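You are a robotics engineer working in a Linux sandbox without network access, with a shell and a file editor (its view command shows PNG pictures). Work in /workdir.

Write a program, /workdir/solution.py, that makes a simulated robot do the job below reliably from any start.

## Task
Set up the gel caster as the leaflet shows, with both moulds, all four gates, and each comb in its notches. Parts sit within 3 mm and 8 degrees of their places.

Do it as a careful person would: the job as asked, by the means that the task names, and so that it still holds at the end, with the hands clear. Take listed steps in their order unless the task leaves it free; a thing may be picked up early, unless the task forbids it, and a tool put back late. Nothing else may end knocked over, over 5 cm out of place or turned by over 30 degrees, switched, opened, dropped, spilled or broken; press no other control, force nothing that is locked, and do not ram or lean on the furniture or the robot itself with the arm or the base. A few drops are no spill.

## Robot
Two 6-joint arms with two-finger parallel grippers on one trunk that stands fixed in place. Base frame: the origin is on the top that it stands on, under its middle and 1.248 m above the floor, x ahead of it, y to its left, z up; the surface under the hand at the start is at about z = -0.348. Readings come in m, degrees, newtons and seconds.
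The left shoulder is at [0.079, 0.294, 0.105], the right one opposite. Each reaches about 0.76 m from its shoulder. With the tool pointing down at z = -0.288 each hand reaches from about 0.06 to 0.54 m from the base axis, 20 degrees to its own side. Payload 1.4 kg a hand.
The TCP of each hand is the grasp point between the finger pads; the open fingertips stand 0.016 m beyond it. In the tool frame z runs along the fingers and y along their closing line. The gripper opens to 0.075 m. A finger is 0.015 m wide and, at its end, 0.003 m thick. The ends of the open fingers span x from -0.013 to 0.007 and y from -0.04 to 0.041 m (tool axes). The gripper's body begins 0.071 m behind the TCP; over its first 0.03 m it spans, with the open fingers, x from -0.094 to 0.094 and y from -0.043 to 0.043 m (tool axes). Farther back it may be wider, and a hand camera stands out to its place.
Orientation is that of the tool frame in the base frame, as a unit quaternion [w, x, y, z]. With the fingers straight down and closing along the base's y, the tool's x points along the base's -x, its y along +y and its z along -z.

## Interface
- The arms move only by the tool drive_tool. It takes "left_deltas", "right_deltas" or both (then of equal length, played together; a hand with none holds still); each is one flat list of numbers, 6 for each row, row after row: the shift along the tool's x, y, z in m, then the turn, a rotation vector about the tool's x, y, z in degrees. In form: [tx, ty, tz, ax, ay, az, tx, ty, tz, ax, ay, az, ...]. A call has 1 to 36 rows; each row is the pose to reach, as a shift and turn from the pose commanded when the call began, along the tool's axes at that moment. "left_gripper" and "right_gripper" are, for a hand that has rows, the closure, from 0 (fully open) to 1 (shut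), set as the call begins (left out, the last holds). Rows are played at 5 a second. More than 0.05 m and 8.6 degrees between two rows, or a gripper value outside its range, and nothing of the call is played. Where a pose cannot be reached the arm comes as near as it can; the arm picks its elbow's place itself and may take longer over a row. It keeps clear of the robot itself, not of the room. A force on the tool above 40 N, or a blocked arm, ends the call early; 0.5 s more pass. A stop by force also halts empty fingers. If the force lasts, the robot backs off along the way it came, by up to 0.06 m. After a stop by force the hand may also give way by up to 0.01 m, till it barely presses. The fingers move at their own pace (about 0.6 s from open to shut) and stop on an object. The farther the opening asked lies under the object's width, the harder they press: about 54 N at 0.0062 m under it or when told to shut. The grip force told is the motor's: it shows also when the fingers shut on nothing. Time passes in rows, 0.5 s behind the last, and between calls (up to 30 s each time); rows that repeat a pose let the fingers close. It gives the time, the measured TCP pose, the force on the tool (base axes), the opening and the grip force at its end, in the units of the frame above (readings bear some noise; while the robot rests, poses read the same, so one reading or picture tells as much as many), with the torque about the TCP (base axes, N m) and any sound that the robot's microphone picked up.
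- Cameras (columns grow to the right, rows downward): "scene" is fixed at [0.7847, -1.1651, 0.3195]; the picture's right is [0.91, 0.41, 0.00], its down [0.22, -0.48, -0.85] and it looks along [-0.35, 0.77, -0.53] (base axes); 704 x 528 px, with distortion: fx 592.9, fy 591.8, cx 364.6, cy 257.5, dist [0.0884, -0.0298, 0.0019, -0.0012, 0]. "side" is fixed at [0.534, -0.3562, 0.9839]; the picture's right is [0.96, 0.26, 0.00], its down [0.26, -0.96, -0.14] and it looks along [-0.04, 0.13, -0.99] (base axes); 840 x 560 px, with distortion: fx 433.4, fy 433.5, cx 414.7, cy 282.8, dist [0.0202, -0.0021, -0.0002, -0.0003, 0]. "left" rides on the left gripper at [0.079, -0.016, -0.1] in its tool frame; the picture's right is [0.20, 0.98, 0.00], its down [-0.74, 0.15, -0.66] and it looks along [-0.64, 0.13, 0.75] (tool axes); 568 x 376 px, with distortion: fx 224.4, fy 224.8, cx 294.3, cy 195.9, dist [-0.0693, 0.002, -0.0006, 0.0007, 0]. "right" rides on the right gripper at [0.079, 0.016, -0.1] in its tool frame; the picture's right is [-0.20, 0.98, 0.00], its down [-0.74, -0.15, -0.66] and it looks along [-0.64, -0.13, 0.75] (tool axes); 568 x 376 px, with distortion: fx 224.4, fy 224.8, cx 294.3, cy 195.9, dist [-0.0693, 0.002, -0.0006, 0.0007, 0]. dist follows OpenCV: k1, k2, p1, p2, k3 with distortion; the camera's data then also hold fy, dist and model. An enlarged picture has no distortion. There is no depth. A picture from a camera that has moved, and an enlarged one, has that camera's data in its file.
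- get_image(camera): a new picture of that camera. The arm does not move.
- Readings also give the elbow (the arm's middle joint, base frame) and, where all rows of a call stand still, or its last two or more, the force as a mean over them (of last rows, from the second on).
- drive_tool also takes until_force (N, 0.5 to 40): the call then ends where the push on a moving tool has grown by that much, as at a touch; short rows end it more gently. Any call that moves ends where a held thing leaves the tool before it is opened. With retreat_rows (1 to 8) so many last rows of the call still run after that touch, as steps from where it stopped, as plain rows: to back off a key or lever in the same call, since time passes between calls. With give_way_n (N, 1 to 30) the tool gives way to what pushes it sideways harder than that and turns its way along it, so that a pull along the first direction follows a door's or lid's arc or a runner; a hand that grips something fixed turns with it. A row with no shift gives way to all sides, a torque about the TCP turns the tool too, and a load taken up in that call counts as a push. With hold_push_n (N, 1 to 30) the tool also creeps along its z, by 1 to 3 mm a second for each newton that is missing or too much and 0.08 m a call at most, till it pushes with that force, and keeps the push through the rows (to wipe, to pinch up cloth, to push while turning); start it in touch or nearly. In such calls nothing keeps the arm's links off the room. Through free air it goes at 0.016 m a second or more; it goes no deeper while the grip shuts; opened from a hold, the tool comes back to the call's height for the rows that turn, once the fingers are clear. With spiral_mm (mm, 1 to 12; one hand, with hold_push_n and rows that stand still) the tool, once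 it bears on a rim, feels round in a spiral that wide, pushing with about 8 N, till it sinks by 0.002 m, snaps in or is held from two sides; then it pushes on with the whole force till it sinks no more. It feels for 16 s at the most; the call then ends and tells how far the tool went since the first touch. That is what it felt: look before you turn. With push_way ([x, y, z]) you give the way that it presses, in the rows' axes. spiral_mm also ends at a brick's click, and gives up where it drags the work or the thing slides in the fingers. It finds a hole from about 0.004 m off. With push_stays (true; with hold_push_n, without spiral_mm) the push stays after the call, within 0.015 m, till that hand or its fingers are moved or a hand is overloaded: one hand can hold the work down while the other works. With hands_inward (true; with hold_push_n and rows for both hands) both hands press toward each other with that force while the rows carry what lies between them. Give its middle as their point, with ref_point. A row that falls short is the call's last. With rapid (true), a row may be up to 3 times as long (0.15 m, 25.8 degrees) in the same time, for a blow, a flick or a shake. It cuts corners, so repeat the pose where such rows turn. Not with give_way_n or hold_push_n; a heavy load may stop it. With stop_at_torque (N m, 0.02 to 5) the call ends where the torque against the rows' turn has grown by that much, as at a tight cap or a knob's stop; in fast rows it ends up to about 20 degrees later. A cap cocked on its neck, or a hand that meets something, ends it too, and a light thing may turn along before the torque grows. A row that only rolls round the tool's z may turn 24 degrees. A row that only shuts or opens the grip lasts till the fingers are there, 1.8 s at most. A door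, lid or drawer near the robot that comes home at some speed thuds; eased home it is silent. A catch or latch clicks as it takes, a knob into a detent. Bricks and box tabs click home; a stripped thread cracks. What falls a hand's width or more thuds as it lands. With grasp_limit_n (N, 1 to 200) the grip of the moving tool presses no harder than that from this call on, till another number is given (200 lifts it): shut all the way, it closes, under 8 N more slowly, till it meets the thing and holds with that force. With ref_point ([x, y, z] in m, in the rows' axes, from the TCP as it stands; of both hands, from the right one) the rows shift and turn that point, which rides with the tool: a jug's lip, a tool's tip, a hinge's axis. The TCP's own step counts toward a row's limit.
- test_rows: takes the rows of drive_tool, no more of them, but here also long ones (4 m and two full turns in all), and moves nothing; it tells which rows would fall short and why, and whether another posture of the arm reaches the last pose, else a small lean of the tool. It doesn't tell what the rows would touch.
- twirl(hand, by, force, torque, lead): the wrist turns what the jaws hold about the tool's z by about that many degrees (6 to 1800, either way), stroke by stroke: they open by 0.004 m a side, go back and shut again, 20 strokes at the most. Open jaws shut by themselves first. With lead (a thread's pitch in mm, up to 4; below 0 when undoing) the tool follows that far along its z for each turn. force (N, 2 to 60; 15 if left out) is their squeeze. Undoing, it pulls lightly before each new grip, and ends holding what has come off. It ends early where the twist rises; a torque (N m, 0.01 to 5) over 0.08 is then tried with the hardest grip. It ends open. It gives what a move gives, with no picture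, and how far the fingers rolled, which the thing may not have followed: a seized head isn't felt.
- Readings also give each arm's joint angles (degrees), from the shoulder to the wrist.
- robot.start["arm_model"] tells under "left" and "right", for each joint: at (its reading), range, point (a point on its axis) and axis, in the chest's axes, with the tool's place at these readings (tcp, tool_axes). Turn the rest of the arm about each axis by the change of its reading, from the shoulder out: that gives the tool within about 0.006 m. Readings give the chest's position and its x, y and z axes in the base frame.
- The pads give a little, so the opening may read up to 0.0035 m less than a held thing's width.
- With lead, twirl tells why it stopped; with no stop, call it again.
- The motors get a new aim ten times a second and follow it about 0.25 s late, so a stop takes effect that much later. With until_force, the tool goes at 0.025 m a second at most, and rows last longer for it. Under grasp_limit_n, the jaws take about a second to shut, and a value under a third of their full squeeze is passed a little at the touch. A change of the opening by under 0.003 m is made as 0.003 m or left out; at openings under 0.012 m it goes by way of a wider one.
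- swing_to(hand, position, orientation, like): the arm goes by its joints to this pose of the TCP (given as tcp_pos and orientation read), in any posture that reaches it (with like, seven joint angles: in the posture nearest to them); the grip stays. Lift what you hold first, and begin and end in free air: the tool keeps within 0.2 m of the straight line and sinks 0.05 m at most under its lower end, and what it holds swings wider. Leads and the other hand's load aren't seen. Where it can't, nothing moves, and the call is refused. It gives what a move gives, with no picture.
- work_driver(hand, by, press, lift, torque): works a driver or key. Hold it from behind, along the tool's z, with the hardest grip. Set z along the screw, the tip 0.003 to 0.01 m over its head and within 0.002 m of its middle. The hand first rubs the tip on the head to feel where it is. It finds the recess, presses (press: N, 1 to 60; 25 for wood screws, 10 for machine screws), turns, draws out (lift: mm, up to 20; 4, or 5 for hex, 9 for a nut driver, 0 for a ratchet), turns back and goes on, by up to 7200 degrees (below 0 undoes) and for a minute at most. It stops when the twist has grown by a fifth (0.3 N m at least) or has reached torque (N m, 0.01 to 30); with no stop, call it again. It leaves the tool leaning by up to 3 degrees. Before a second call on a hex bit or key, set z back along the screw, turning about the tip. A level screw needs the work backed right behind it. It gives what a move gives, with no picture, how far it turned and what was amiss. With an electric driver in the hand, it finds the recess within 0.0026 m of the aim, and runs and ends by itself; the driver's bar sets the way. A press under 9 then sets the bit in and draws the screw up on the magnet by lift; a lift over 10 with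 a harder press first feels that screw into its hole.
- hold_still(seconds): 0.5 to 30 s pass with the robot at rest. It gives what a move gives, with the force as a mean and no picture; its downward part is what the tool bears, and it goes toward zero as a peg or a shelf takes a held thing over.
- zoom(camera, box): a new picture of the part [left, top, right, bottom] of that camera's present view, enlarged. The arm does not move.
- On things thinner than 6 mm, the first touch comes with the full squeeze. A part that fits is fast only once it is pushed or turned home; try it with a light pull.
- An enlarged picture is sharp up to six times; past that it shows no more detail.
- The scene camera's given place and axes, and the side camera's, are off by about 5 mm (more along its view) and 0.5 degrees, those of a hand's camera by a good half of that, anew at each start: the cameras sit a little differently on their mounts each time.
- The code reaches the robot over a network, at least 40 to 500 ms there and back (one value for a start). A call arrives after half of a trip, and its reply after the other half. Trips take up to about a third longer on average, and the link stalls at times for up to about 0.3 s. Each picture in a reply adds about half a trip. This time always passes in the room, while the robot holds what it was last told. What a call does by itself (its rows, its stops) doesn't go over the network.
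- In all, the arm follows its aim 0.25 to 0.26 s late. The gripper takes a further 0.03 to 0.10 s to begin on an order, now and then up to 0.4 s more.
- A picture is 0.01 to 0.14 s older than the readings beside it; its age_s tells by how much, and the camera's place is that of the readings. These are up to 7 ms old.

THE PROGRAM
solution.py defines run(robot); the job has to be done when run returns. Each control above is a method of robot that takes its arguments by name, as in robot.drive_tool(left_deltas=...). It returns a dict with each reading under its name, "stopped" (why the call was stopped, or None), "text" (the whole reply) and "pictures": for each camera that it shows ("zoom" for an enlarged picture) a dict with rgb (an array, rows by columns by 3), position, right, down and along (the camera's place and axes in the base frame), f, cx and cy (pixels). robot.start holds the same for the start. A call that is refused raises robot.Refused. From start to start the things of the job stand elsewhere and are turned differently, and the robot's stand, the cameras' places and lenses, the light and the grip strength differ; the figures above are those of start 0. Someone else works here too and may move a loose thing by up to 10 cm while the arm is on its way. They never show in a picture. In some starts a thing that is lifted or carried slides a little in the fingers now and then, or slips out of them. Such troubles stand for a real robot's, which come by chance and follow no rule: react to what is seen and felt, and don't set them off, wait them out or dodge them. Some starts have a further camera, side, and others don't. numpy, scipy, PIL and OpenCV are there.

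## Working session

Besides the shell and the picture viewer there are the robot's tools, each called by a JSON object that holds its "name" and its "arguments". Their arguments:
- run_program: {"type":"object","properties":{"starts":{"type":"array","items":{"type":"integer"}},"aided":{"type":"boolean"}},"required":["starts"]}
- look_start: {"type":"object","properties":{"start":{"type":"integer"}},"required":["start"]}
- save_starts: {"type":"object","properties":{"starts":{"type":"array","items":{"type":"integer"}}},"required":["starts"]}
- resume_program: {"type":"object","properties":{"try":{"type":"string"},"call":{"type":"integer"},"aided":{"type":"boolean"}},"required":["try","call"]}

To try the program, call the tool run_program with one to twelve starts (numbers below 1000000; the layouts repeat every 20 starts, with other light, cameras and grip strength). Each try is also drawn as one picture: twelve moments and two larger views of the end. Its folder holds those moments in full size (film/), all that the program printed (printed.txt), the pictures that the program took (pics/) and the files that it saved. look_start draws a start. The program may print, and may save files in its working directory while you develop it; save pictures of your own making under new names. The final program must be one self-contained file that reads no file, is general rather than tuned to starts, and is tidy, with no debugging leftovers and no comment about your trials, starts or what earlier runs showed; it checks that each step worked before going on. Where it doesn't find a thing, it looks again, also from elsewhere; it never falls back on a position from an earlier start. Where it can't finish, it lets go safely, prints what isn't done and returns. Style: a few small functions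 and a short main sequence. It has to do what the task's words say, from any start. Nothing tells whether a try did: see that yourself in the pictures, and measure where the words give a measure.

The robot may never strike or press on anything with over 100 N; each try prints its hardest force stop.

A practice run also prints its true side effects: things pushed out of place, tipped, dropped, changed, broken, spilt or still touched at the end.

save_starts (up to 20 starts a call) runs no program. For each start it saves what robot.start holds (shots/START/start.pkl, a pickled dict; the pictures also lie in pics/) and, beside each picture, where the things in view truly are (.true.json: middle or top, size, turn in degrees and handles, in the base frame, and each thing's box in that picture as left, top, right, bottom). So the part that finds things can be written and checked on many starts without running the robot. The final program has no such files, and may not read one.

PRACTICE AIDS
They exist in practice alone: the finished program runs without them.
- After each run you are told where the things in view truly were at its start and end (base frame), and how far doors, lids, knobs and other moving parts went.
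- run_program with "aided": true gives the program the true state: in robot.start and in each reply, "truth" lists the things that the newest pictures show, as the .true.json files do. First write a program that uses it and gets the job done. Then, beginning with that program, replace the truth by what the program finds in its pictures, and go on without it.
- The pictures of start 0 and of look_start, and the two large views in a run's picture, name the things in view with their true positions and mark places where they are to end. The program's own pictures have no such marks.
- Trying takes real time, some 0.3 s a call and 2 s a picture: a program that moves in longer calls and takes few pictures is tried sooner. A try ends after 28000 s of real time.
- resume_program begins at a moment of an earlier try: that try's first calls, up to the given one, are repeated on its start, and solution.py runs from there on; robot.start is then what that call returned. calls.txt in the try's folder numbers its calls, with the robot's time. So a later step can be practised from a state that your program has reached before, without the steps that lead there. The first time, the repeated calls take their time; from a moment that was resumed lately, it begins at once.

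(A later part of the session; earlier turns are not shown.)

```bash
cd /workdir && wc -l main.py dbg.py && sed -n 1,420p main.py
```

```text
  816 main.py
  112 dbg.py
  928 total
"""Set up the gel caster: two moulds, four gates, four combs."""
import itertools

import cv2
import numpy as np
from numpy.linalg import inv, norm
from scipy.ndimage import maximum_filter
from scipy.optimize import linear_sum_assignment
from scipy.spatial import ConvexHull
from scipy.spatial.transform import Rotation

MM, DEG = 0.001, np.pi / 180
UNITS = np.array([MM] * 3 + [DEG] * 3)
MATCH, CLEAR = 0.58, 0.68  # the share of a shape's edges that a picture has to show, and that leaves no doubt
RED = 1.35  # red over green, above which a comb is a fine one


class Trouble(Exception):
    """A step did not work."""


class Dropped(Trouble):
    """A part left the fingers."""


class Lost(Trouble):
    """A thing is not where it was."""


# ---------------------------------------------------------------- poses

def pose(xyz=(0, 0, 0), turn=(0, 0, 0)):
    T = np.eye(4)
    T[:3, :3] = Rotation.from_rotvec(turn).as_matrix()
    T[:3, 3] = xyz
    return T


def at(x=0, y=0, z=0, rx=0, ry=0, rz=0):
    """A pose from millimetres and degrees."""
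    return pose(*np.split(UNITS * (x, y, z, rx, ry, rz), 2))


def twist(T):
    return np.r_[T[:3, 3], Rotation.from_matrix(T[:3, :3]).as_rotvec()]


def gap(a, b):
    """Pose b as seen from pose a, in millimetres and degrees."""
    return twist(inv(a) @ b) / UNITS


def apply(T, points):
    return points @ T[:3, :3].T + T[:3, 3]


def raised(T, height):
    return at(z=height) @ T


def shift(things, motion):
    for thing in things:
        thing.pose = motion @ thing.pose


# ---------------------------------------------------------------- shapes (mm)

class Shape:
    """A union of convex solids, with points sampled along its edges."""

    def __init__(self, solids, step=2.0, rounding=0.0):
        self.rounding = rounding * MM
        solids = [np.array(s, float) * MM for s in solids]
        hulls = [np.unique(ConvexHull(s).equations.round(7) + 0.0, axis=0) for s in solids]
        self.corners = np.vstack(solids)
        self.planes = np.tile([0, 0, 0, -1.0], (len(hulls), max(map(len, hulls)), 1))
        samples = []
        for k, (corners, planes) in enumerate(zip(solids, hulls)):
            self.planes[k, :len(planes)] = planes
            on = abs(corners @ planes[:, :3].T + planes[:, 3]) < 1e-6
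            for i, j in itertools.combinations(range(len(corners)), 2):
                faces, span = planes[on[i] & on[j], :3], corners[j] - corners[i]
                count = round(norm(span) / (step * MM))
                if len(faces) == 2:
                    samples += [[corners[i] + span * (n + 0.5) / count, span / norm(span), *faces]
                                for n in range(count)]
        samples = np.array(samples)
        outward = np.linalg.pinv(samples[:, 2:]) * 0.05 * MM
        filled = sum(self.contains(samples[:, 0] + outward @ side) * 1
                     for side in ((1, 1), (1, -1), (-1, 1)))
        self.edges = samples[filled % 2 == 0]

    def contains(self, points):
        return (self.planes[..., :3] @ points.T + self.planes[..., 3:] < 0).all(1).any(0)

    def outline(self, eye):
        """The edge points, moved out to where the rounded edges are seen from the eye."""
        points, normals = self.edges[:, 0], self.edges[:, 2:]
        facing = (normals * (eye - points)[:, None]).sum(2)
        mix = np.where(facing.prod(1, keepdims=True) < 0, abs(facing[:, ::-1]), 1)
        outward = (normals * mix[..., None]).sum(1)
        return points + self.rounding * outward / norm(outward, axis=1, keepdims=True)

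    def hides(self, points, eye):
        """Which points this shape covers as seen from the eye."""
        start = self.planes[..., :3] @ points.T + self.planes[..., 3:] + 0.02 * MM
        end = (self.planes[..., :3] @ eye + self.planes[..., 3])[..., None]
        with np.errstate(divide="ignore", invalid="ignore"):
            t = start / (start - end)
        enter = np.where(start > 0, np.where(end < 0, t, 2), 0).max(1)
        leave = np.where((start <= 0) & (end > 0), t, 1).min(1)
        return (enter < leave).any(0)


def box(xs, ys, zs):
    return list(itertools.product(xs, ys, zs))


def both(value):
    return -value, value


def notched_wall(xs, length, notches, foot, top):
    """A wall along y with 8 mm deep notches, their mouths chamfered."""
    solids = [box(xs, both(length), (foot, top - 8))]
    ends = [-length, *(y + s for y in notches for s in both(2.85)), length]
    for y0, y1 in zip(ends[::2], ends[1::2]):
        tooth = box(xs, (y0, y1), (top - 8,))
        for y, inward in ((y0, 1.5), (y1, -1.5)):
            free = abs(y) == length
            tooth += box(xs, (y,), (top,)) if free else (
                box(xs, (y,), (top - 1.5,)) + box(xs, (y + inward,), (top,)))
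        solids.append(tooth)
    return solids


def caster_shape():
    solids = [box(both(107.15), (-87.45, 69.35), (3.4, 13.75))]
    for bay, end in itertools.product(both(BAY), both(1)):
        solids.append(box((bay - 30, bay + 30), (end * 50.4, end * 56.3), (13, 16.7)))
        for side in both(1):
            post = [box((34.8, 41), (41.5, 65.5), (13,)) + box((34.8,), (41.5, 65.5), (36.5,))
                    + box((36.3, 41), (41.5, 65.5), (38,))]
            for slot, mouth, far in ((50.7, 49.2, 41.5), (56.3, 57.8, 65.5)):
                post.append(box((29.6, 34.8), (slot, far), (13,)) + box((29.6, 34.8), (slot,), (36.5,))
                            + box((29.6, 34.8), (mouth, far), (38,)))
            solids += [np.array(s) * (side, end, 1) + (bay, 0, 0) for s in post]
    return Shape(solids)


def mould_shape():
    walls = [s for side in both(1) for s in notched_wall((side * 25, side * 29), 50, (-32, 0, 32), 1.2, 30)]
    return Shape([box(both(25), both(50), (1.2, 3.9))] + walls, 1.5)


def rack_shape(top):
    walls = [s for side in both(1) for s in notched_wall((side * 25, side * 30), 80, RACK_SLOTS, 2, top)]
    return Shape([box(both(35.4), both(84.5), (0.4, 2.7))] + walls)


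def finger_shape(side):
    levels = [box((6.5, back), (side * inner, side * outer), (z,)) for z, back, inner, outer in
              ((15.5, -5.15, -0.15, 2.88), (-11.3, -29, 0.74, 7.45), (-46.5, -59.4, 2.94, 21.8), (-70, -60, 3, 24))]
    return Shape([a + b for a, b in zip(levels, levels[1:])], 1.0)


BAY, RACK_SLOTS = 56, (-66, -22, 22, 66)
SHAPES = {
    "caster": caster_shape(),
    "mould": mould_shape(),
    "gate": Shape([box(both(34), both(2.35), (1.6, 32.4)) + box(both(32.4), both(2.35), (0, 34))], 1.0),
    "fine comb": Shape([box(both(36.2), both(1.7), (0.8, 27.2))], 1.0, 0.8),
    "gate rack": rack_shape(20),
    "comb rack": rack_shape(32),
    "finger+": finger_shape(1),
    "finger-": finger_shape(-1),
}
SHAPES["coarse comb"] = SHAPES["fine comb"]
TINTS = {  # weights of log red, green and blue that make a thing stand out from the tray
    "caster": (-1.8, 1.8, 0),
    "mould": (1, 0, -1),
    "gate": (-0.5, -0.5, -0.5),
    "fine comb": (1.3, -1.3, 0),
    "coarse comb": (0.7, 0.7, 0.7),
}


class Thing:
    def __init__(self, kind, T):
        self.kind, self.shape, self.pose = kind, SHAPES[kind], T
        self.height = (self.shape.corners[:, 2].max() + self.shape.rounding) / MM
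        self.thickness = 58 if kind == "mould" else 5
        self.base = self


# ---------------------------------------------------------------- seeing

class View:
    """A picture without distortion, and the pose of its camera."""

    def __init__(self, picture):
        self.rgb, self.f = picture["rgb"], picture["f"]
        self.centre = np.array([picture["cx"], picture["cy"]])
        if "dist" in picture:
            K, square = (np.array([[self.f, 0, picture["cx"]], [0, fy, picture["cy"]], [0, 0, 1]])
                         for fy in (picture["fy"], self.f))
            self.rgb = cv2.undistort(self.rgb, K, np.array(picture["dist"], float), None, square)
        self.size = np.array(self.rgb.shape[1::-1])
        axes = np.array([picture[k] for k in ("right", "down", "along")]).T
        self.pose = pose(picture["position"], Rotation.from_matrix(axes).as_rotvec())
        self.tone = cv2.GaussianBlur(10 * np.sqrt(self.rgb.astype(np.float32) + 4), (0, 0), 0.8)

    def project(self, points):
        local = apply(inv(self.pose), points)
        return self.f * local[..., :2] / np.maximum(local[..., 2:], 1e-3) + self.centre

    def shows(self, points, cover):
        """Indices of the points that lie in the picture and are not covered."""
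        pixels = self.project(points)
        keep = np.flatnonzero(((pixels > 3) & (pixels < self.size - 4)).all(1))
        for thing in cover:
            back = inv(thing.pose)
            keep = keep[~thing.shape.hides(apply(back, points[keep]), apply(back, self.pose[:3, 3]))]
        return keep

    def edges(self, things, cover=()):
        """The things' visible edge points and their directions, in the room."""
        points = np.vstack([apply(t.pose, t.shape.outline((inv(t.pose) @ self.pose)[:3, 3])) for t in things])
        ways = np.vstack([t.shape.edges[:, 1] @ t.pose[:3, :3].T for t in things])
        keep = self.shows(points, [*things, *cover])
        return points[keep], ways[keep]

    def trace(self, points, ways):
        """Where edge points fall in the picture, and the unit normals of their edges."""
        pixels = self.project(points)
        along = self.project(points + 1e-4 * ways) - pixels
        along /= norm(along, axis=1, keepdims=True) + 1e-12
        return pixels, along[:, ::-1] * (-1, 1)

    def redness(self, comb, cover):
        """How red a comb's bar looks: about 1 for a white one, 2 for a red one."""
        points = apply(comb.pose, np.array(box(range(-32, 33, 4), (0,), (20, 23, 26))) * MM)
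        pixels = self.project(points[self.shows(points, cover)])
        if len(pixels) < 5:
            return RED
        red, green, _ = sample(np.float32(self.rgb), pixels[None])[0].T + 8
        return np.percentile(red / green, 70)

    def edge_maps(self):
        """How much each pixel stands out as an edge, for eight directions."""
        smooth = cv2.GaussianBlur(self.tone, (0, 0), 1.0)
        du, dv = (cv2.Sobel(smooth, -1, *d) / 8 for d in ((1, 0), (0, 1)))
        slopes = [norm(du * np.cos(a) + dv * np.sin(a), axis=2) for a in np.arange(8) * np.pi / 8]
        maps = []
        for k in range(8):
            edge = np.maximum(slopes[k] - 0.7 * slopes[k - 4], 0).astype(np.float32)
            edge = cv2.GaussianBlur(edge / (edge + 1.5), (0, 0), 2.0)
            maps.append(np.pad((edge - cv2.blur(edge, (31, 31)))[1:-1, 1:-1], 1))
        return np.array(maps)

    def offsets(self, pixels, across, blur):
        """Distance along each normal to the picture's edges nearby, and how sure it is."""
        steps = np.arange(-int(3 * blur) - 4, int(3 * blur) + 5)
        line = pixels[:, None] + steps[:, None] * across[:, None]
        along = (across[:, ::-1] * (-1, 1))[:, None]
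        tone = sum(sample(self.tone, line + s * along) for s in range(-2, 3)) / 5
        slope = norm(tone[:, 2:] - tone[:, :-2], axis=2) / 2
        a, b, c = slope[:, :-2], slope[:, 1:-1], slope[:, 2:]
        where = steps[2:-2] + 0.5 * (a - c) / np.minimum(a - 2 * b + c, -1e-6)
        weight = ((b > a) & (b >= c) & (b > 0.9)) * b / (b + 3) * np.exp(-0.5 * (where / blur) ** 2)
        total = weight.sum(1)
        return (weight * where).sum(1) / (total + 1e-9), total / (total + 0.15)


def sample(image, pixels):
    u, v = np.moveaxis(pixels.astype(np.float32), -1, 0)
    return cv2.remap(image, u, v, cv2.INTER_LINEAR, borderMode=cv2.BORDER_REPLICATE)


def fit(view, things, cover, frame, spread, blur=4.0, start=np.eye(4)):
    """The rigid motion that lays the things' edges on the picture's, and the share that match.

    spread tells how far (mm, degrees) they may be off along and about the axes of frame.
    """
    stiff = np.diag((UNITS * spread) ** -2.0)
    motion, score = start, 0.0
    for blur in np.geomspace(blur, 1.0, 4):
        points, ways = view.edges([Thing(t.kind, motion @ t.pose) for t in things], cover)
        if len(points) < 20:
            return start, 0.0
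        for _ in range(3):
            pixels, across = view.trace(points, ways)
            offset, sure = view.offsets(pixels, across, blur)
            nudges = [frame @ pose(*np.split(e, 2)) @ inv(frame) for e in 1e-6 * np.eye(6)]
            J = np.array([((view.project(apply(n, points)) - pixels) * across).sum(1) for n in nudges]) * 1e6
            weighted = J * sure / (3 * blur ** 2)
            pull = weighted @ offset - stiff @ twist(inv(frame) @ motion @ frame)
            step = frame @ pose(*np.split(np.linalg.solve(weighted @ J.T + stiff, pull), 2)) @ inv(frame)
            motion, points, ways = step @ motion, apply(step, points), ways @ step[:3, :3].T
            score = sure.mean()
    return motion, score


def sweep(view, points, frame, axes, vote, count):
    """The motions on a grid (mm, degrees, in frame) whose points get the best vote, with that vote."""
    grid = np.stack(np.meshgrid(*axes, indexing="ij"), -1)
    moves, local = (grid * UNITS).reshape(-1, 6), np.float32(apply(inv(frame), points).T)
    eye, votes = inv(view.pose) @ frame, []
    for batch in np.array_split(moves, 1 + len(moves) * len(points) // 300000):
        turns = np.float32(eye[:3, :3] @ Rotation.from_rotvec(batch[:, 3:]).as_matrix())
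        x, y, z = np.moveaxis(turns @ local + np.float32(apply(eye, batch[:, :3]))[..., None], 1, 0)
        scale = np.float32(view.f) / np.maximum(z, 1e-3)
        votes.append(vote(*(np.clip(w * scale + np.float32(c + 0.5), 0, n - 1).astype(np.int32)
                            for w, c, n in zip((x, y), view.centre, view.size))))
    votes = np.concatenate(votes).reshape(grid.shape[:-1])
    best = votes.max(-1)
    peaks = sorted(map(tuple, np.argwhere(best == maximum_filter(best, 5))), key=lambda n: -best[n])
    return [(frame @ at(*grid[n][votes[n].argmax()]) @ inv(frame), best[n]) for n in peaks[:count]]


def guesses(view, things, cover, frame, reach, count):
    """The motions within reach (mm, degrees, in frame) that best lay the edges on the picture's."""
    points, ways = (a[::1 + len(a) // 300] for a in view.edges(things, cover))
    if len(points) < 20:
        return [np.eye(4)]
    pixels, across = view.trace(points, ways)
    axes = []
    for limit, way in zip(reach, np.eye(6)):
        pace = norm(view.project(apply(frame @ at(*way) @ inv(frame), points)) - pixels, axis=1).mean()
        half = round(limit * pace / 4)
        axes.append(np.linspace(-limit, limit, 2 * half + 1) if half else [0])
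    maps, bins = view.edge_maps(), np.round(np.arctan2(*across.T[::-1]) * 8 / np.pi).astype(int) % 8
    return [motion for motion, _ in sweep(view, points, frame, axes, lambda u, v: maps[bins, v, u].mean(1), count)]


def probes(thing, margin):
    """Round a thing's outline: points inside it, low and high, and outside it, low and high."""
    low, high = thing.shape.corners.min(0), thing.shape.corners.max(0)
    if thing.kind == "caster":
        high[2] = 14 * MM
    middle, half = (low + high) / 2, (high - low) / 2
    ring = [(1, 0), (0.7, 1), (0.7, -1)] if half[1] < 5 * MM else [
        (x, y * side) for side in both(1) for x, y in ((1, 0.25), (1, 0.75), (0.25, 1), (0.75, 1))]
    ring = np.vstack([ring, -np.array(ring)])
    inward = np.minimum(0.6 * margin, half[:2])
    layers = [np.c_[ring * half[:2] + np.trunc(ring) * out, np.full(len(ring), z * half[2])]
              for out, z in ((-inward, 0), (-inward, 0.6), (0.9 * margin, -1), (0.9 * margin, 1))]
    return apply(thing.pose, middle + np.stack(layers, 1))


def spot(view, things, frame, reach, turns, count):
    """The motions within reach (mm, in frame) that put the things on patches of their colour, with their vote."""
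    things, step = [t for t in things if t.kind in TINTS], 16 if reach[2] else 8
    blur = max(0.6, 2 * MM * view.f / norm(frame[:3, 3] - view.pose[:3, 3]))
    tints = cv2.GaussianBlur(np.log(view.rgb + np.float32(8)), (0, 0), blur) @ np.float32([TINTS[t.kind] for t in things]).T
    points = [probes(t, step * MM) for t in things]
    layer = np.repeat(np.arange(len(things)), [4 * len(p) for p in points])

    def contrast(u, v):
        a, b, c, d = np.moveaxis(tints[v, u, layer].reshape(len(u), -1, 4), 2, 0)
        return np.clip(np.minimum(a, b) - np.minimum(c, d), -1, 1).mean(1)

    axes = [np.arange(-limit, limit + 1, step) for limit in reach] + [[0], [0], turns]
    return sweep(view, np.vstack(points).reshape(-1, 3), frame, axes, contrast, count)


def search(view, things, cover, frame, spread, reach, count=5):
    """Like fit, from the best few guesses."""
    fits = [fit(view, things, cover, frame, spread, 4, start)
            for start in guesses(view, things, cover, frame, reach, count)]
    return max(fits, key=lambda found: found[1])


class Camera:
    """A fixed camera. Things are given as a base followed by what sits in it."""

    tilt = 0.3  # degrees by which it may lean unnoticed

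    def __init__(self, robot, name):
        self.robot, self.name, self.lens = robot, name, View(robot.start["pictures"][name])
        self.pose, self.eye = self.lens.pose, np.eye(4)

    def cover(self):
        return []

    def picture(self, area):
        corners = np.round(np.tile(self.lens.size, 2) * area).astype(int).tolist()
        view = View(self.robot.zoom(camera=self.name, box=corners)["pictures"]["zoom"])
        view.pose = self.pose @ self.eye
        return view

    def close_up(self, point):
        """A picture round a point, at about 1.4 pixels a millimetre."""
        x, y, z = apply(inv(self.pose @ self.eye), point)
        half = np.clip(self.lens.f * MM / z / 1.4, 1 / 6, 1) / 2
        centre = np.clip((self.lens.f * np.array([x, y]) / z + self.lens.centre) / self.lens.size, half, 1 - half)
        return self.picture(np.r_[centre - half, centre + half])

    def settle(self, view, things, motion, level):
        """Share out a fitted motion: tilt and height are the camera's error, the rest is where the things are."""
        pivot, upright = pose(self.pose[:3, 3]), Rotation.align_vectors([[0, 0, 1]], [motion[:3, 2]])[0]
        error = pivot @ pose(turn=upright.as_rotvec()) @ inv(pivot)
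        if level is not None:
            error = raised(error, level - (error @ motion @ things[0].pose)[2, 3] / MM)
        shift([self, view], error)
        shift(things, error @ motion)
        self.tilt = min(self.tilt, 0.7)

    def sightings(self, things, level):
        """Likely poses of a base in front of the robot, each with its weight; views from above count more."""
        view, middle = self.picture((0, 0, 1, 1)), at(370, 0, -200 if level is None else level)
        shift(things, middle @ inv(things[0].pose))
        found, reach = [], (220, 400, 300) if level is None else (250, 550, 0)
        for motion, vote in spot(view, things, middle, reach, range(0, 360, 10), 5):
            ray = abs(view.pose - motion @ middle)[:3, 3]
            found.append((vote * (ray[2] / norm(ray)) ** 1.5, self, motion @ middle))
        return found

    def confirm(self, things, guess, level):
        """Check a likely pose of a base by its edges, either way round, and take it if they match."""
```

```bash
cd /workdir && sed -n 420,900p main.py
```

```text
        """Check a likely pose of a base by its edges, either way round, and take it if they match."""
        view, frame, fits = self.close_up(guess[:3, 3]), pose(guess[:3, 3]), []
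        for turn in (0, 180):
            shift(things, guess @ at(rz=turn) @ inv(things[0].pose))
            motion, score = search(view, things, self.cover(), frame, (30, 30, 30, self.tilt, self.tilt, 8),
                                   (55, 55, 70 if level is None else 0, 0, 0, 10))
            fits.append((score, motion, things[0].pose))
        score, motion, start = max(fits, key=lambda found: found[0])
        shift(things, motion @ start @ inv(things[0].pose))
        combs = sorted((t for t in things if t.kind.endswith("comb")), key=lambda t: view.redness(t, self.cover()))
        for comb, kind in zip(combs, sorted(t.kind for t in combs)):
            comb.kind = kind
        if score < MATCH or spot(view, things, frame, (0, 0, 0), [0], 1)[0][1] < 0.35:
            return False
        shift(things, inv(motion))
        self.settle(view, things, motion, level)
        return True


# ---------------------------------------------------------------- the arms

class Hand(Camera):
    """One arm with its camera. Its pose is the reading, corrected by what the camera last saw."""

    tilt = 4
    SLACK = np.array([0.4, 0.8, 0.8, 1.4, 1.2, 1.2]) * DEG  # the play that friction gives each joint

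    def __init__(self, robot, name):
        self.robot, self.name, self.lens, self.reply = robot, name, View(robot.start["pictures"][name]), robot.start
        self.side = 1 if name == "left" else -1
        self.shift, self.turn = np.zeros(3), np.eye(3)
        self.home = self.read
        self.eye = inv(self.home) @ self.lens.pose
        self.held = None
        model = {key: np.array(value) for key, value in robot.start["arm_model"][name].items()}
        real = norm(model["axis"], axis=1) > 0.5
        self.axes = model["axis"][real] / norm(model["axis"][real], axis=1, keepdims=True)
        self.pivots = model["point"][real] + robot.start["chest position"]
        self.zero, self.limits = model["at"][real] * DEG, model["range"][real] * DEG

    @property
    def read(self):
        w, *xyz = self.reply[self.name + "_orientation"]
        return pose(self.reply[self.name + "_tcp_pos"], Rotation.from_quat([*xyz, w]).as_rotvec())

    @property
    def pose(self):
        T = self.read
        T[:3, :3], T[:3, 3] = self.turn @ T[:3, :3], T[:3, 3] + self.shift
        return T

    @pose.setter
    def pose(self, T):
        self.shift, self.turn = T[:3, 3] - self.read[:3, 3], T[:3, :3] @ self.read[:3, :3].T

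    @property
    def width(self):
        return self.reply[self.name + "_grip_width"] / MM

    def as_read(self, T):
        T = T.copy()
        T[:3, :3], T[:3, 3] = self.turn.T @ T[:3, :3], T[:3, 3] - self.shift
        return T

    def forward(self, angles):
        """The tool's pose as it would read at these joint angles, and the Jacobian there."""
        turns = Rotation.from_rotvec(self.axes * (angles - self.zero)[:, None]).as_matrix()
        T, pivots, axes = np.eye(4), [], []
        for pivot, axis, turn in zip(self.pivots, self.axes, turns):
            pivots.append(apply(T, pivot))
            axes.append(T[:3, :3] @ axis)
            T[:3] = T[:3] @ np.r_[np.c_[turn, pivot - turn @ pivot], [[0, 0, 0, 1]]]
        T = T @ self.home
        return T, np.c_[np.cross(axes, T[:3, 3] - pivots), axes].T

    def solve(self, goal):
        """Joint angles for a pose, or None."""
        goal, angles = self.as_read(goal), self.limits.mean(1) * (0, 1, 1, 1, 1, 0) + (0, 0.6, 0, 0.6, 0, 0)
        for _ in range(25):
            T, J = self.forward(angles)
            miss = np.r_[goal[:3, 3] - T[:3, 3], twist(goal @ inv(T))[3:]]
            if norm(miss) < 1e-4:
                return angles if ((self.limits[:, 0] < angles) & (angles < self.limits[:, 1])).all() else None
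            step = np.linalg.solve(J.T @ J + 1e-5 * np.eye(6), J.T @ miss)
            angles = angles + step / max(1, norm(step) / 0.5)
        return None

    def room(self, goal):
        """Degrees left to the nearest joint limit at a pose; a stretched elbow counts as less."""
        angles = self.solve(goal)
        if angles is None:
            return -90
        return (np.minimum(angles - self.limits[:, 0], self.limits[:, 1] - angles) / DEG - (0, 0, 16, 0, 0, 0)).min()

    def drive(self, path, **options):
        """Play poses as rows, the last one twice."""
        rows = [gap(self.read, T) * (MM, MM, MM, 1, 1, 1) for T in [*path, path[-1]]]
        self.reply = self.robot.drive_tool(**{self.name + "_deltas": np.ravel(rows).tolist()}, **options)
        if self.held and self.width < self.held.thickness - 3:
            raise Dropped(f"the {self.held.kind} slipped out of the {self.name} hand")

    def line(self, end, speed):
        way = gap(self.read, end)
        count = int(min(28, max(1, norm(way[:3]) / speed + 0.99, norm(way[3:]) / 4.5 + 0.99)))
        return [self.read @ at(*way * (1 - np.cos(np.pi * n / count)) / 2) for n in range(1, count + 1)]

    def step(self, goal, speed=20):
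        """Go straight to a pose, at about so many millimetres a row."""
        self.drive(self.line(self.as_read(goal), speed))

    def ease(self, goal):
        """Come down to a pose with each joint turning one set way, so friction acts alike each time."""
        angles = self.solve(goal)
        if angles is None:
            raise Trouble(f"the {self.name} hand cannot reach")
        down = np.linalg.solve(self.forward(angles)[1], [0, 0, -10 * MM, 0, 0, 0])
        back = np.where(down > -0.3 * DEG, 1, -1) * np.clip(abs(down), self.SLACK, 4 * DEG)
        path = [self.forward(angles - share * back)[0] for share in (1, 0.7, 0.45, 0.25, 0.1, 0)]
        self.drive(self.line(path[0], 15) + path)

    def move(self, goal, speed=20):
        for _ in range(4):
            self.step(goal, speed)
            miss = gap(self.pose, goal)
            if norm(miss[:3]) < 12 and norm(miss[3:]) < 4:
                return
        raise Trouble(f"the {self.name} hand does not get where it should")

    def open(self, width, force=200):
        self.drive([self.read], **{self.name + "_gripper": 1 - width / 75}, grasp_limit_n=force)

    def fingers(self):
        return [Thing("finger" + sign, self.pose @ at(y=side * self.width / 2))
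                for sign, side in (("+", 1), ("-", -1))]

    def load(self):
        """The held part, where it is now."""
        self.held.pose = self.pose @ self.grip
        return self.held

    def cover(self):
        return self.fingers() + ([self.load()] if self.held else [])

    def calibrate(self):
        """Find the camera's place on the hand from the open fingers."""
        view = self.picture((0.33, 0.3, 0.71, 0.68))
        motion, score = search(view, self.fingers(), (), self.pose, [3] * 3 + [0.3] * 3, (6, 6, 0, 0, 0, 0))
        self.eye = inv(self.pose) @ inv(motion) @ view.pose
        return score

    def orient(self, view, things, arriving):
        """Place a base with what sits in it and the hand relative to each other; tell how well they match."""
        fits = [] if arriving else [fit(view, things, self.cover(), pose(self.pose[:3, 3]), [2] * 3 + [0.7] * 3)]
        for reach in [(50, 50, z, 0, 0, 8) for z in (6, 24)] if arriving else [(15, 15, 6, 0, 0, 3)]:
            if not fits or fits[-1][1] < CLEAR:
                fits.append(search(view, things, self.cover(), pose(things[0].pose[:3, 3]), [15] * 3 + [4] * 3, reach))
        motion, score = max(fits, key=lambda found: found[1])
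        if score > MATCH:
            self.settle(view, things, motion, things[0].pose[2, 3] / MM)
        return score

    def inspect(self, view, cover):
        """Measure how the held part sits in the fingers; search for it if it has slid."""
        part, cover = Thing(self.held.kind, self.pose @ self.taken), [*cover, *self.fingers()]
        motion, score = fit(view, [part], cover, self.pose, (1, 0.3, 1, 0.4, 0.7, 0.4))
        if score < self.match - 0.03:
            slid, better = search(view, [part], cover, self.pose, (8, 0.3, 8, 0.4, 12, 0.4), (12, 0, 12, 0, 25, 0))
            if better > score + 0.03:
                motion, score = slid, better
                x, _, z, _, ry, _ = gap(np.eye(4), inv(self.pose) @ slid @ self.pose)
                self.taken = at(x, 0, z, 0, ry, 0) @ self.taken
        self.grip, self.match = inv(self.pose) @ motion @ part.pose, max(score, 0.7)
        return score


# ---------------------------------------------------------------- handling

SEATS = [("mould", at(x, 0, 14)) for x in both(BAY)]
SEATS += [("gate", at(x, y, 17)) for x in both(BAY) for y in both(53.5)]
SEATS += [("coarse comb", at(-BAY, 32, 36)), ("fine comb", at(-BAY, 0, 36)),
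          ("fine comb", at(BAY, 32, 36)), ("coarse comb", at(BAY, 0, 36))]
KIT = [("caster", [], 0), ("gate rack", ["gate"] * 4, 11), ("comb rack", ["coarse comb", "fine comb"] * 2, 23),
       ("mould", [], 0), ("mould", [], 0)]


def grasp(part, turn, lean):
    """The tool's pose on a part: across a mould's walls, or on a plate's faces."""
    across = 90 if part.kind == "mould" else 0
    return at(z=part.height - 10, rz=across + turn) @ at(ry=180 + lean) @ at(z=-8)


class Job:
    def __init__(self, robot):
        self.hands = [Hand(robot, "left"), Hand(robot, "right")]
        self.cameras = self.hands + [Camera(robot, name) for name in ("side", "scene") if name in robot.start["pictures"]]
        self.caster, self.level, self.things, self.seated = None, None, [], {}

    def group(self, base):
        return [base] + [t for t in self.things if t.base is base and t is not base]

    def lookouts(self):
        """Cameras to search with: all as they stand, then the hands' from other places."""
        yield self.cameras
        for x, hand in itertools.product((280, 340), self.hands):
            other = self.hands[hand is self.hands[0]]
            self.travel(other, at(x, other.side * 220, 130, ry=175))
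            self.travel(hand, at(x, hand.side * 40, 130, ry=175))
            yield self.hands

    def find(self, things):
        """Search the robot's reach for a base with what sits in it."""
        base = things[0]
        others = [t for t in self.things if t is not base and (t.base is t or t.kind == base.kind)]
        for cameras in self.lookouts():
            sightings = [s for camera in cameras for s in camera.sightings(things, self.level)
                         if all(norm(gap(t.pose, s[2])[:3]) > 50 for t in others)]
            for _, camera, guess in sorted(sightings, key=lambda s: -s[0])[:4]:
                if camera.confirm(things, guess, self.level):
                    return
        raise Trouble(f"the {base.kind} is nowhere to be seen")

    def survey(self):
        """Find the caster, and on its level the moulds and the two racks."""
        for hand in self.hands:
            hand.calibrate()
        for kind, parts, foot in KIT:
            things = [Thing(kind, at())] + [Thing(part, at(0, y, foot)) for part, y in zip(parts, RACK_SLOTS)]
            for thing in things:
                thing.base = things[0]
            self.find(things)
            self.things += things
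            self.caster = self.things[0]
            self.level = self.caster.pose[2, 3] / MM

    def plan(self, part, seat):
        """The hand, grasp and turn of the seat that leave the joints room with the least lean."""
        options = []
        for hand, turn, flip in itertools.product(self.hands, (0, 180), (0, 180)):
            goal = self.caster.pose @ seat @ at(rz=flip)
            if abs(gap(part.pose, goal)[5]) > 120:
                continue
            way = norm(part.pose[:2, 3] - goal[:2, 3]) + norm(part.pose[:2, 3] - hand.pivots[0, :2])
            for lean in range(-5, -40, -5):
                grip = grasp(part, turn, lean)
                room = min(hand.room(raised(T @ grip, lift)) for T in (part.pose, goal) for lift in (-12, 60))
                options.append((max(0, 14 - room) * 5 - lean + 10 * way, hand, grip, seat @ at(rz=flip)))
                if room > 14:
                    break
        return min(options, key=lambda option: option[0])

    def free_seats(self, stage):
        return [n for n, (kind, _) in enumerate(SEATS) if stage in kind and n not in self.seated]

    def choose(self, stage):
        """Share out the parts of a stage among its free seats; the hardest move comes first."""
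        seats = self.free_seats(stage)
        parts = [t for t in self.things if t.kind in {SEATS[n][0] for n in seats} and t not in self.seated.values()]
        plans = [[(*self.plan(part, SEATS[n][1]), part, n) if part.kind == SEATS[n][0] else (1e4,)
                  for part in parts] for n in seats]
        pairs = zip(*linear_sum_assignment([[plan[0] ** 2 for plan in row] for row in plans]))
        cost, *best = max((plans[i][j] for i, j in pairs), key=lambda plan: plan[0])
        if cost > 110:
            raise Trouble(f"no hand reaches a {stage} and its place")
        return best

    def travel(self, hand, goal):
        """Go up, across over all the things, and down to a pose. Long climbs keep well off the robot's stand."""
        floor = -1000 if self.level is None else self.level + (115 if hand.held else 95)
        start, end = (raised(T, max(0, floor - T[2, 3] / MM)) for T in (hand.pose, goal))
        low, high = sorted((start, end), key=lambda T: T[2, 3])
        if norm(gap(hand.pose, start)) > 5:
            hand.move(start, 15)
        if (high - low)[2, 3] > 100 * MM and low[0, 3] < 300 * MM:
            hand.move(at(320 - low[0, 3] / MM) @ low, 25)
        hand.move(end, 25)
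        if norm(gap(end, goal)) > 10:
            hand.step(goal, 15)

    def park(self, hand):
        """Wait high over this hand's end of the kit."""
        goal = at(320, self.caster.pose[1, 3] / MM + hand.side * 320, max(self.level + 150, 100), ry=180)
        if norm(gap(hand.pose, goal)[:3]) > 60:
            self.travel(hand, goal)

    def look(self, hand, base, arriving=False):
        """Place the hand by a base and what sits in it, and the held part in the hand."""
        view, things = hand.picture((0.27, 0.08, 0.77, 0.6)), self.group(base)
        if hand.orient(view, things, arriving) < MATCH:
            raise Lost(base)
        if hand.held:
            hand.inspect(view, things)
        return view

    def measure(self, hand, view, part):
        """Fit one part that stands in a base; tell how well it matches."""
        cover = [t for t in self.group(part.base) if t is not part] + hand.fingers()
        motion, score = fit(view, [part], cover, part.pose, (1.5, 0.5, 0.5, 2, 0.7, 1))
        part.pose = motion @ part.pose
        return score

    def pick(self, hand, part, grip):
        mould = part.kind == "mould"
        hand.open(75 if mould else 24)
        self.travel(hand, raised(part.pose @ grip, 55))
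        view = self.look(hand, part.base, arriving=True)
        if "comb" in part.kind and (view.redness(part, hand.cover()) > RED) != (part.kind == "fine comb"):
            raise Lost(part.base)
        for _ in range(4):
            hand.ease(raised(part.pose @ grip, 26))
            self.look(hand, part.base)
            if (abs(gap(raised(part.pose @ grip, 26), hand.pose)) < (4, 2.5, 4, 2, 2, 2)).all():
                break
        for attempt in range(4):
            hand.ease(part.pose @ grip) if attempt else hand.step(part.pose @ grip, 6)
            view = self.look(hand, part.base)
            if part.base is not part:
                self.measure(hand, view, part)
            miss = gap(part.pose @ grip, hand.pose)
            if (abs(miss) < (3, 3 if mould else 1.5, 2.5, 1.5, 2, 1.5)).all():
                break
        hand.open(0, 20 if mould else 35)
        if abs(hand.width - part.thickness) > 3:
            hand.open(75 if mould else 24)
            raise Lost(part.base)
        x, _, z, _, ry, _ = gap(part.pose @ grip, hand.pose)
        hand.held, hand.match, part.base = part, 1.0, None
        hand.grip = hand.taken = inv(grip @ at(x, 0, z, 0, ry, 0))
        hand.step(raised(hand.pose, 30), 8)

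    def miss(self, hand, seat, lift=0):
        """From the held part to a height over its seat."""
        return gap(hand.load().pose, raised(self.caster.pose @ seat, lift))

    def insert(self, hand, seat):
        """Line the held part up over its seat and lower it in; tell whether it went home."""
        for _ in range(6):
            hand.ease(raised(self.caster.pose @ seat, 28.5) @ inv(hand.grip))
            self.look(hand, self.caster)
            if (abs(self.miss(hand, seat, 28.5)) < (1, 1, 2.5, 1.5, 2, 1)).all():
                break
        for lift in (20.5, 13, 5.5, -2.5):
            grip, share = hand.grip, self.miss(hand, seat, lift) * (0.6, 0.6, 1, 0.5, 0.3, 0.5)
            hand.step(hand.load().pose @ at(*share) @ inv(grip), 3)
            self.look(hand, self.caster)
            if self.miss(hand, seat, lift)[2] < -4 or abs(gap(grip, hand.grip)[4]) > 4:
                return False
        return True

    def place(self, hand, seat):
        part = hand.held
        self.travel(hand, raised(self.caster.pose @ seat, 50) @ inv(hand.grip))
        self.look(hand, self.caster, arriving=True)
        for _ in range(5):
            if self.insert(hand, seat):
                break
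            hand.step(raised(hand.pose, self.miss(hand, seat, 36)[2]), 6)
            self.look(hand, self.caster)
        else:
            raise Trouble(f"the {part.kind} does not go in")
        hand.held, part.base, part.pose = None, self.caster, self.caster.pose @ seat
        hand.open(75 if part.kind == "mould" else 22)
        hand.step(raised(hand.pose, 32), 8)
        score = self.measure(hand, self.look(hand, self.caster), part)
        if score < MATCH or (abs(gap(self.caster.pose @ seat, part.pose)) > (2.6, 2, 2, 5, 4, 4)).any():
            raise Trouble(f"the {part.kind} is not in its seat")

    def find_again(self, hand, base):
        """Rise over where a base was, and search for it."""
        x, y, _ = base.pose[:3, 3] / MM
        self.travel(hand, at(np.clip(x, 310, 340), y, min(self.level + 180, 130), ry=175))
        self.find(self.group(base))

    def fill(self, stage):
        """Put in all the parts of one kind."""
        hand = self.hands[0]
        for _ in range(12):
            if not self.free_seats(stage):
                return
            try:
                if not hand.held:
                    hand, grip, seat, part, n = self.choose(stage)
                    self.park(self.hands[hand is self.hands[0]])
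                    self.pick(hand, part, grip)
                self.place(hand, seat)
                self.seated[n] = part
            except Lost as lost:
                self.find_again(hand, *lost.args)
        raise Trouble(f"the {stage}s keep going astray")


def run(robot):
    job = Job(robot)
    job.survey()
    for stage in ("mould", "gate", "comb"):
        job.fill(stage)
    for hand in job.hands:
        job.park(hand)
```

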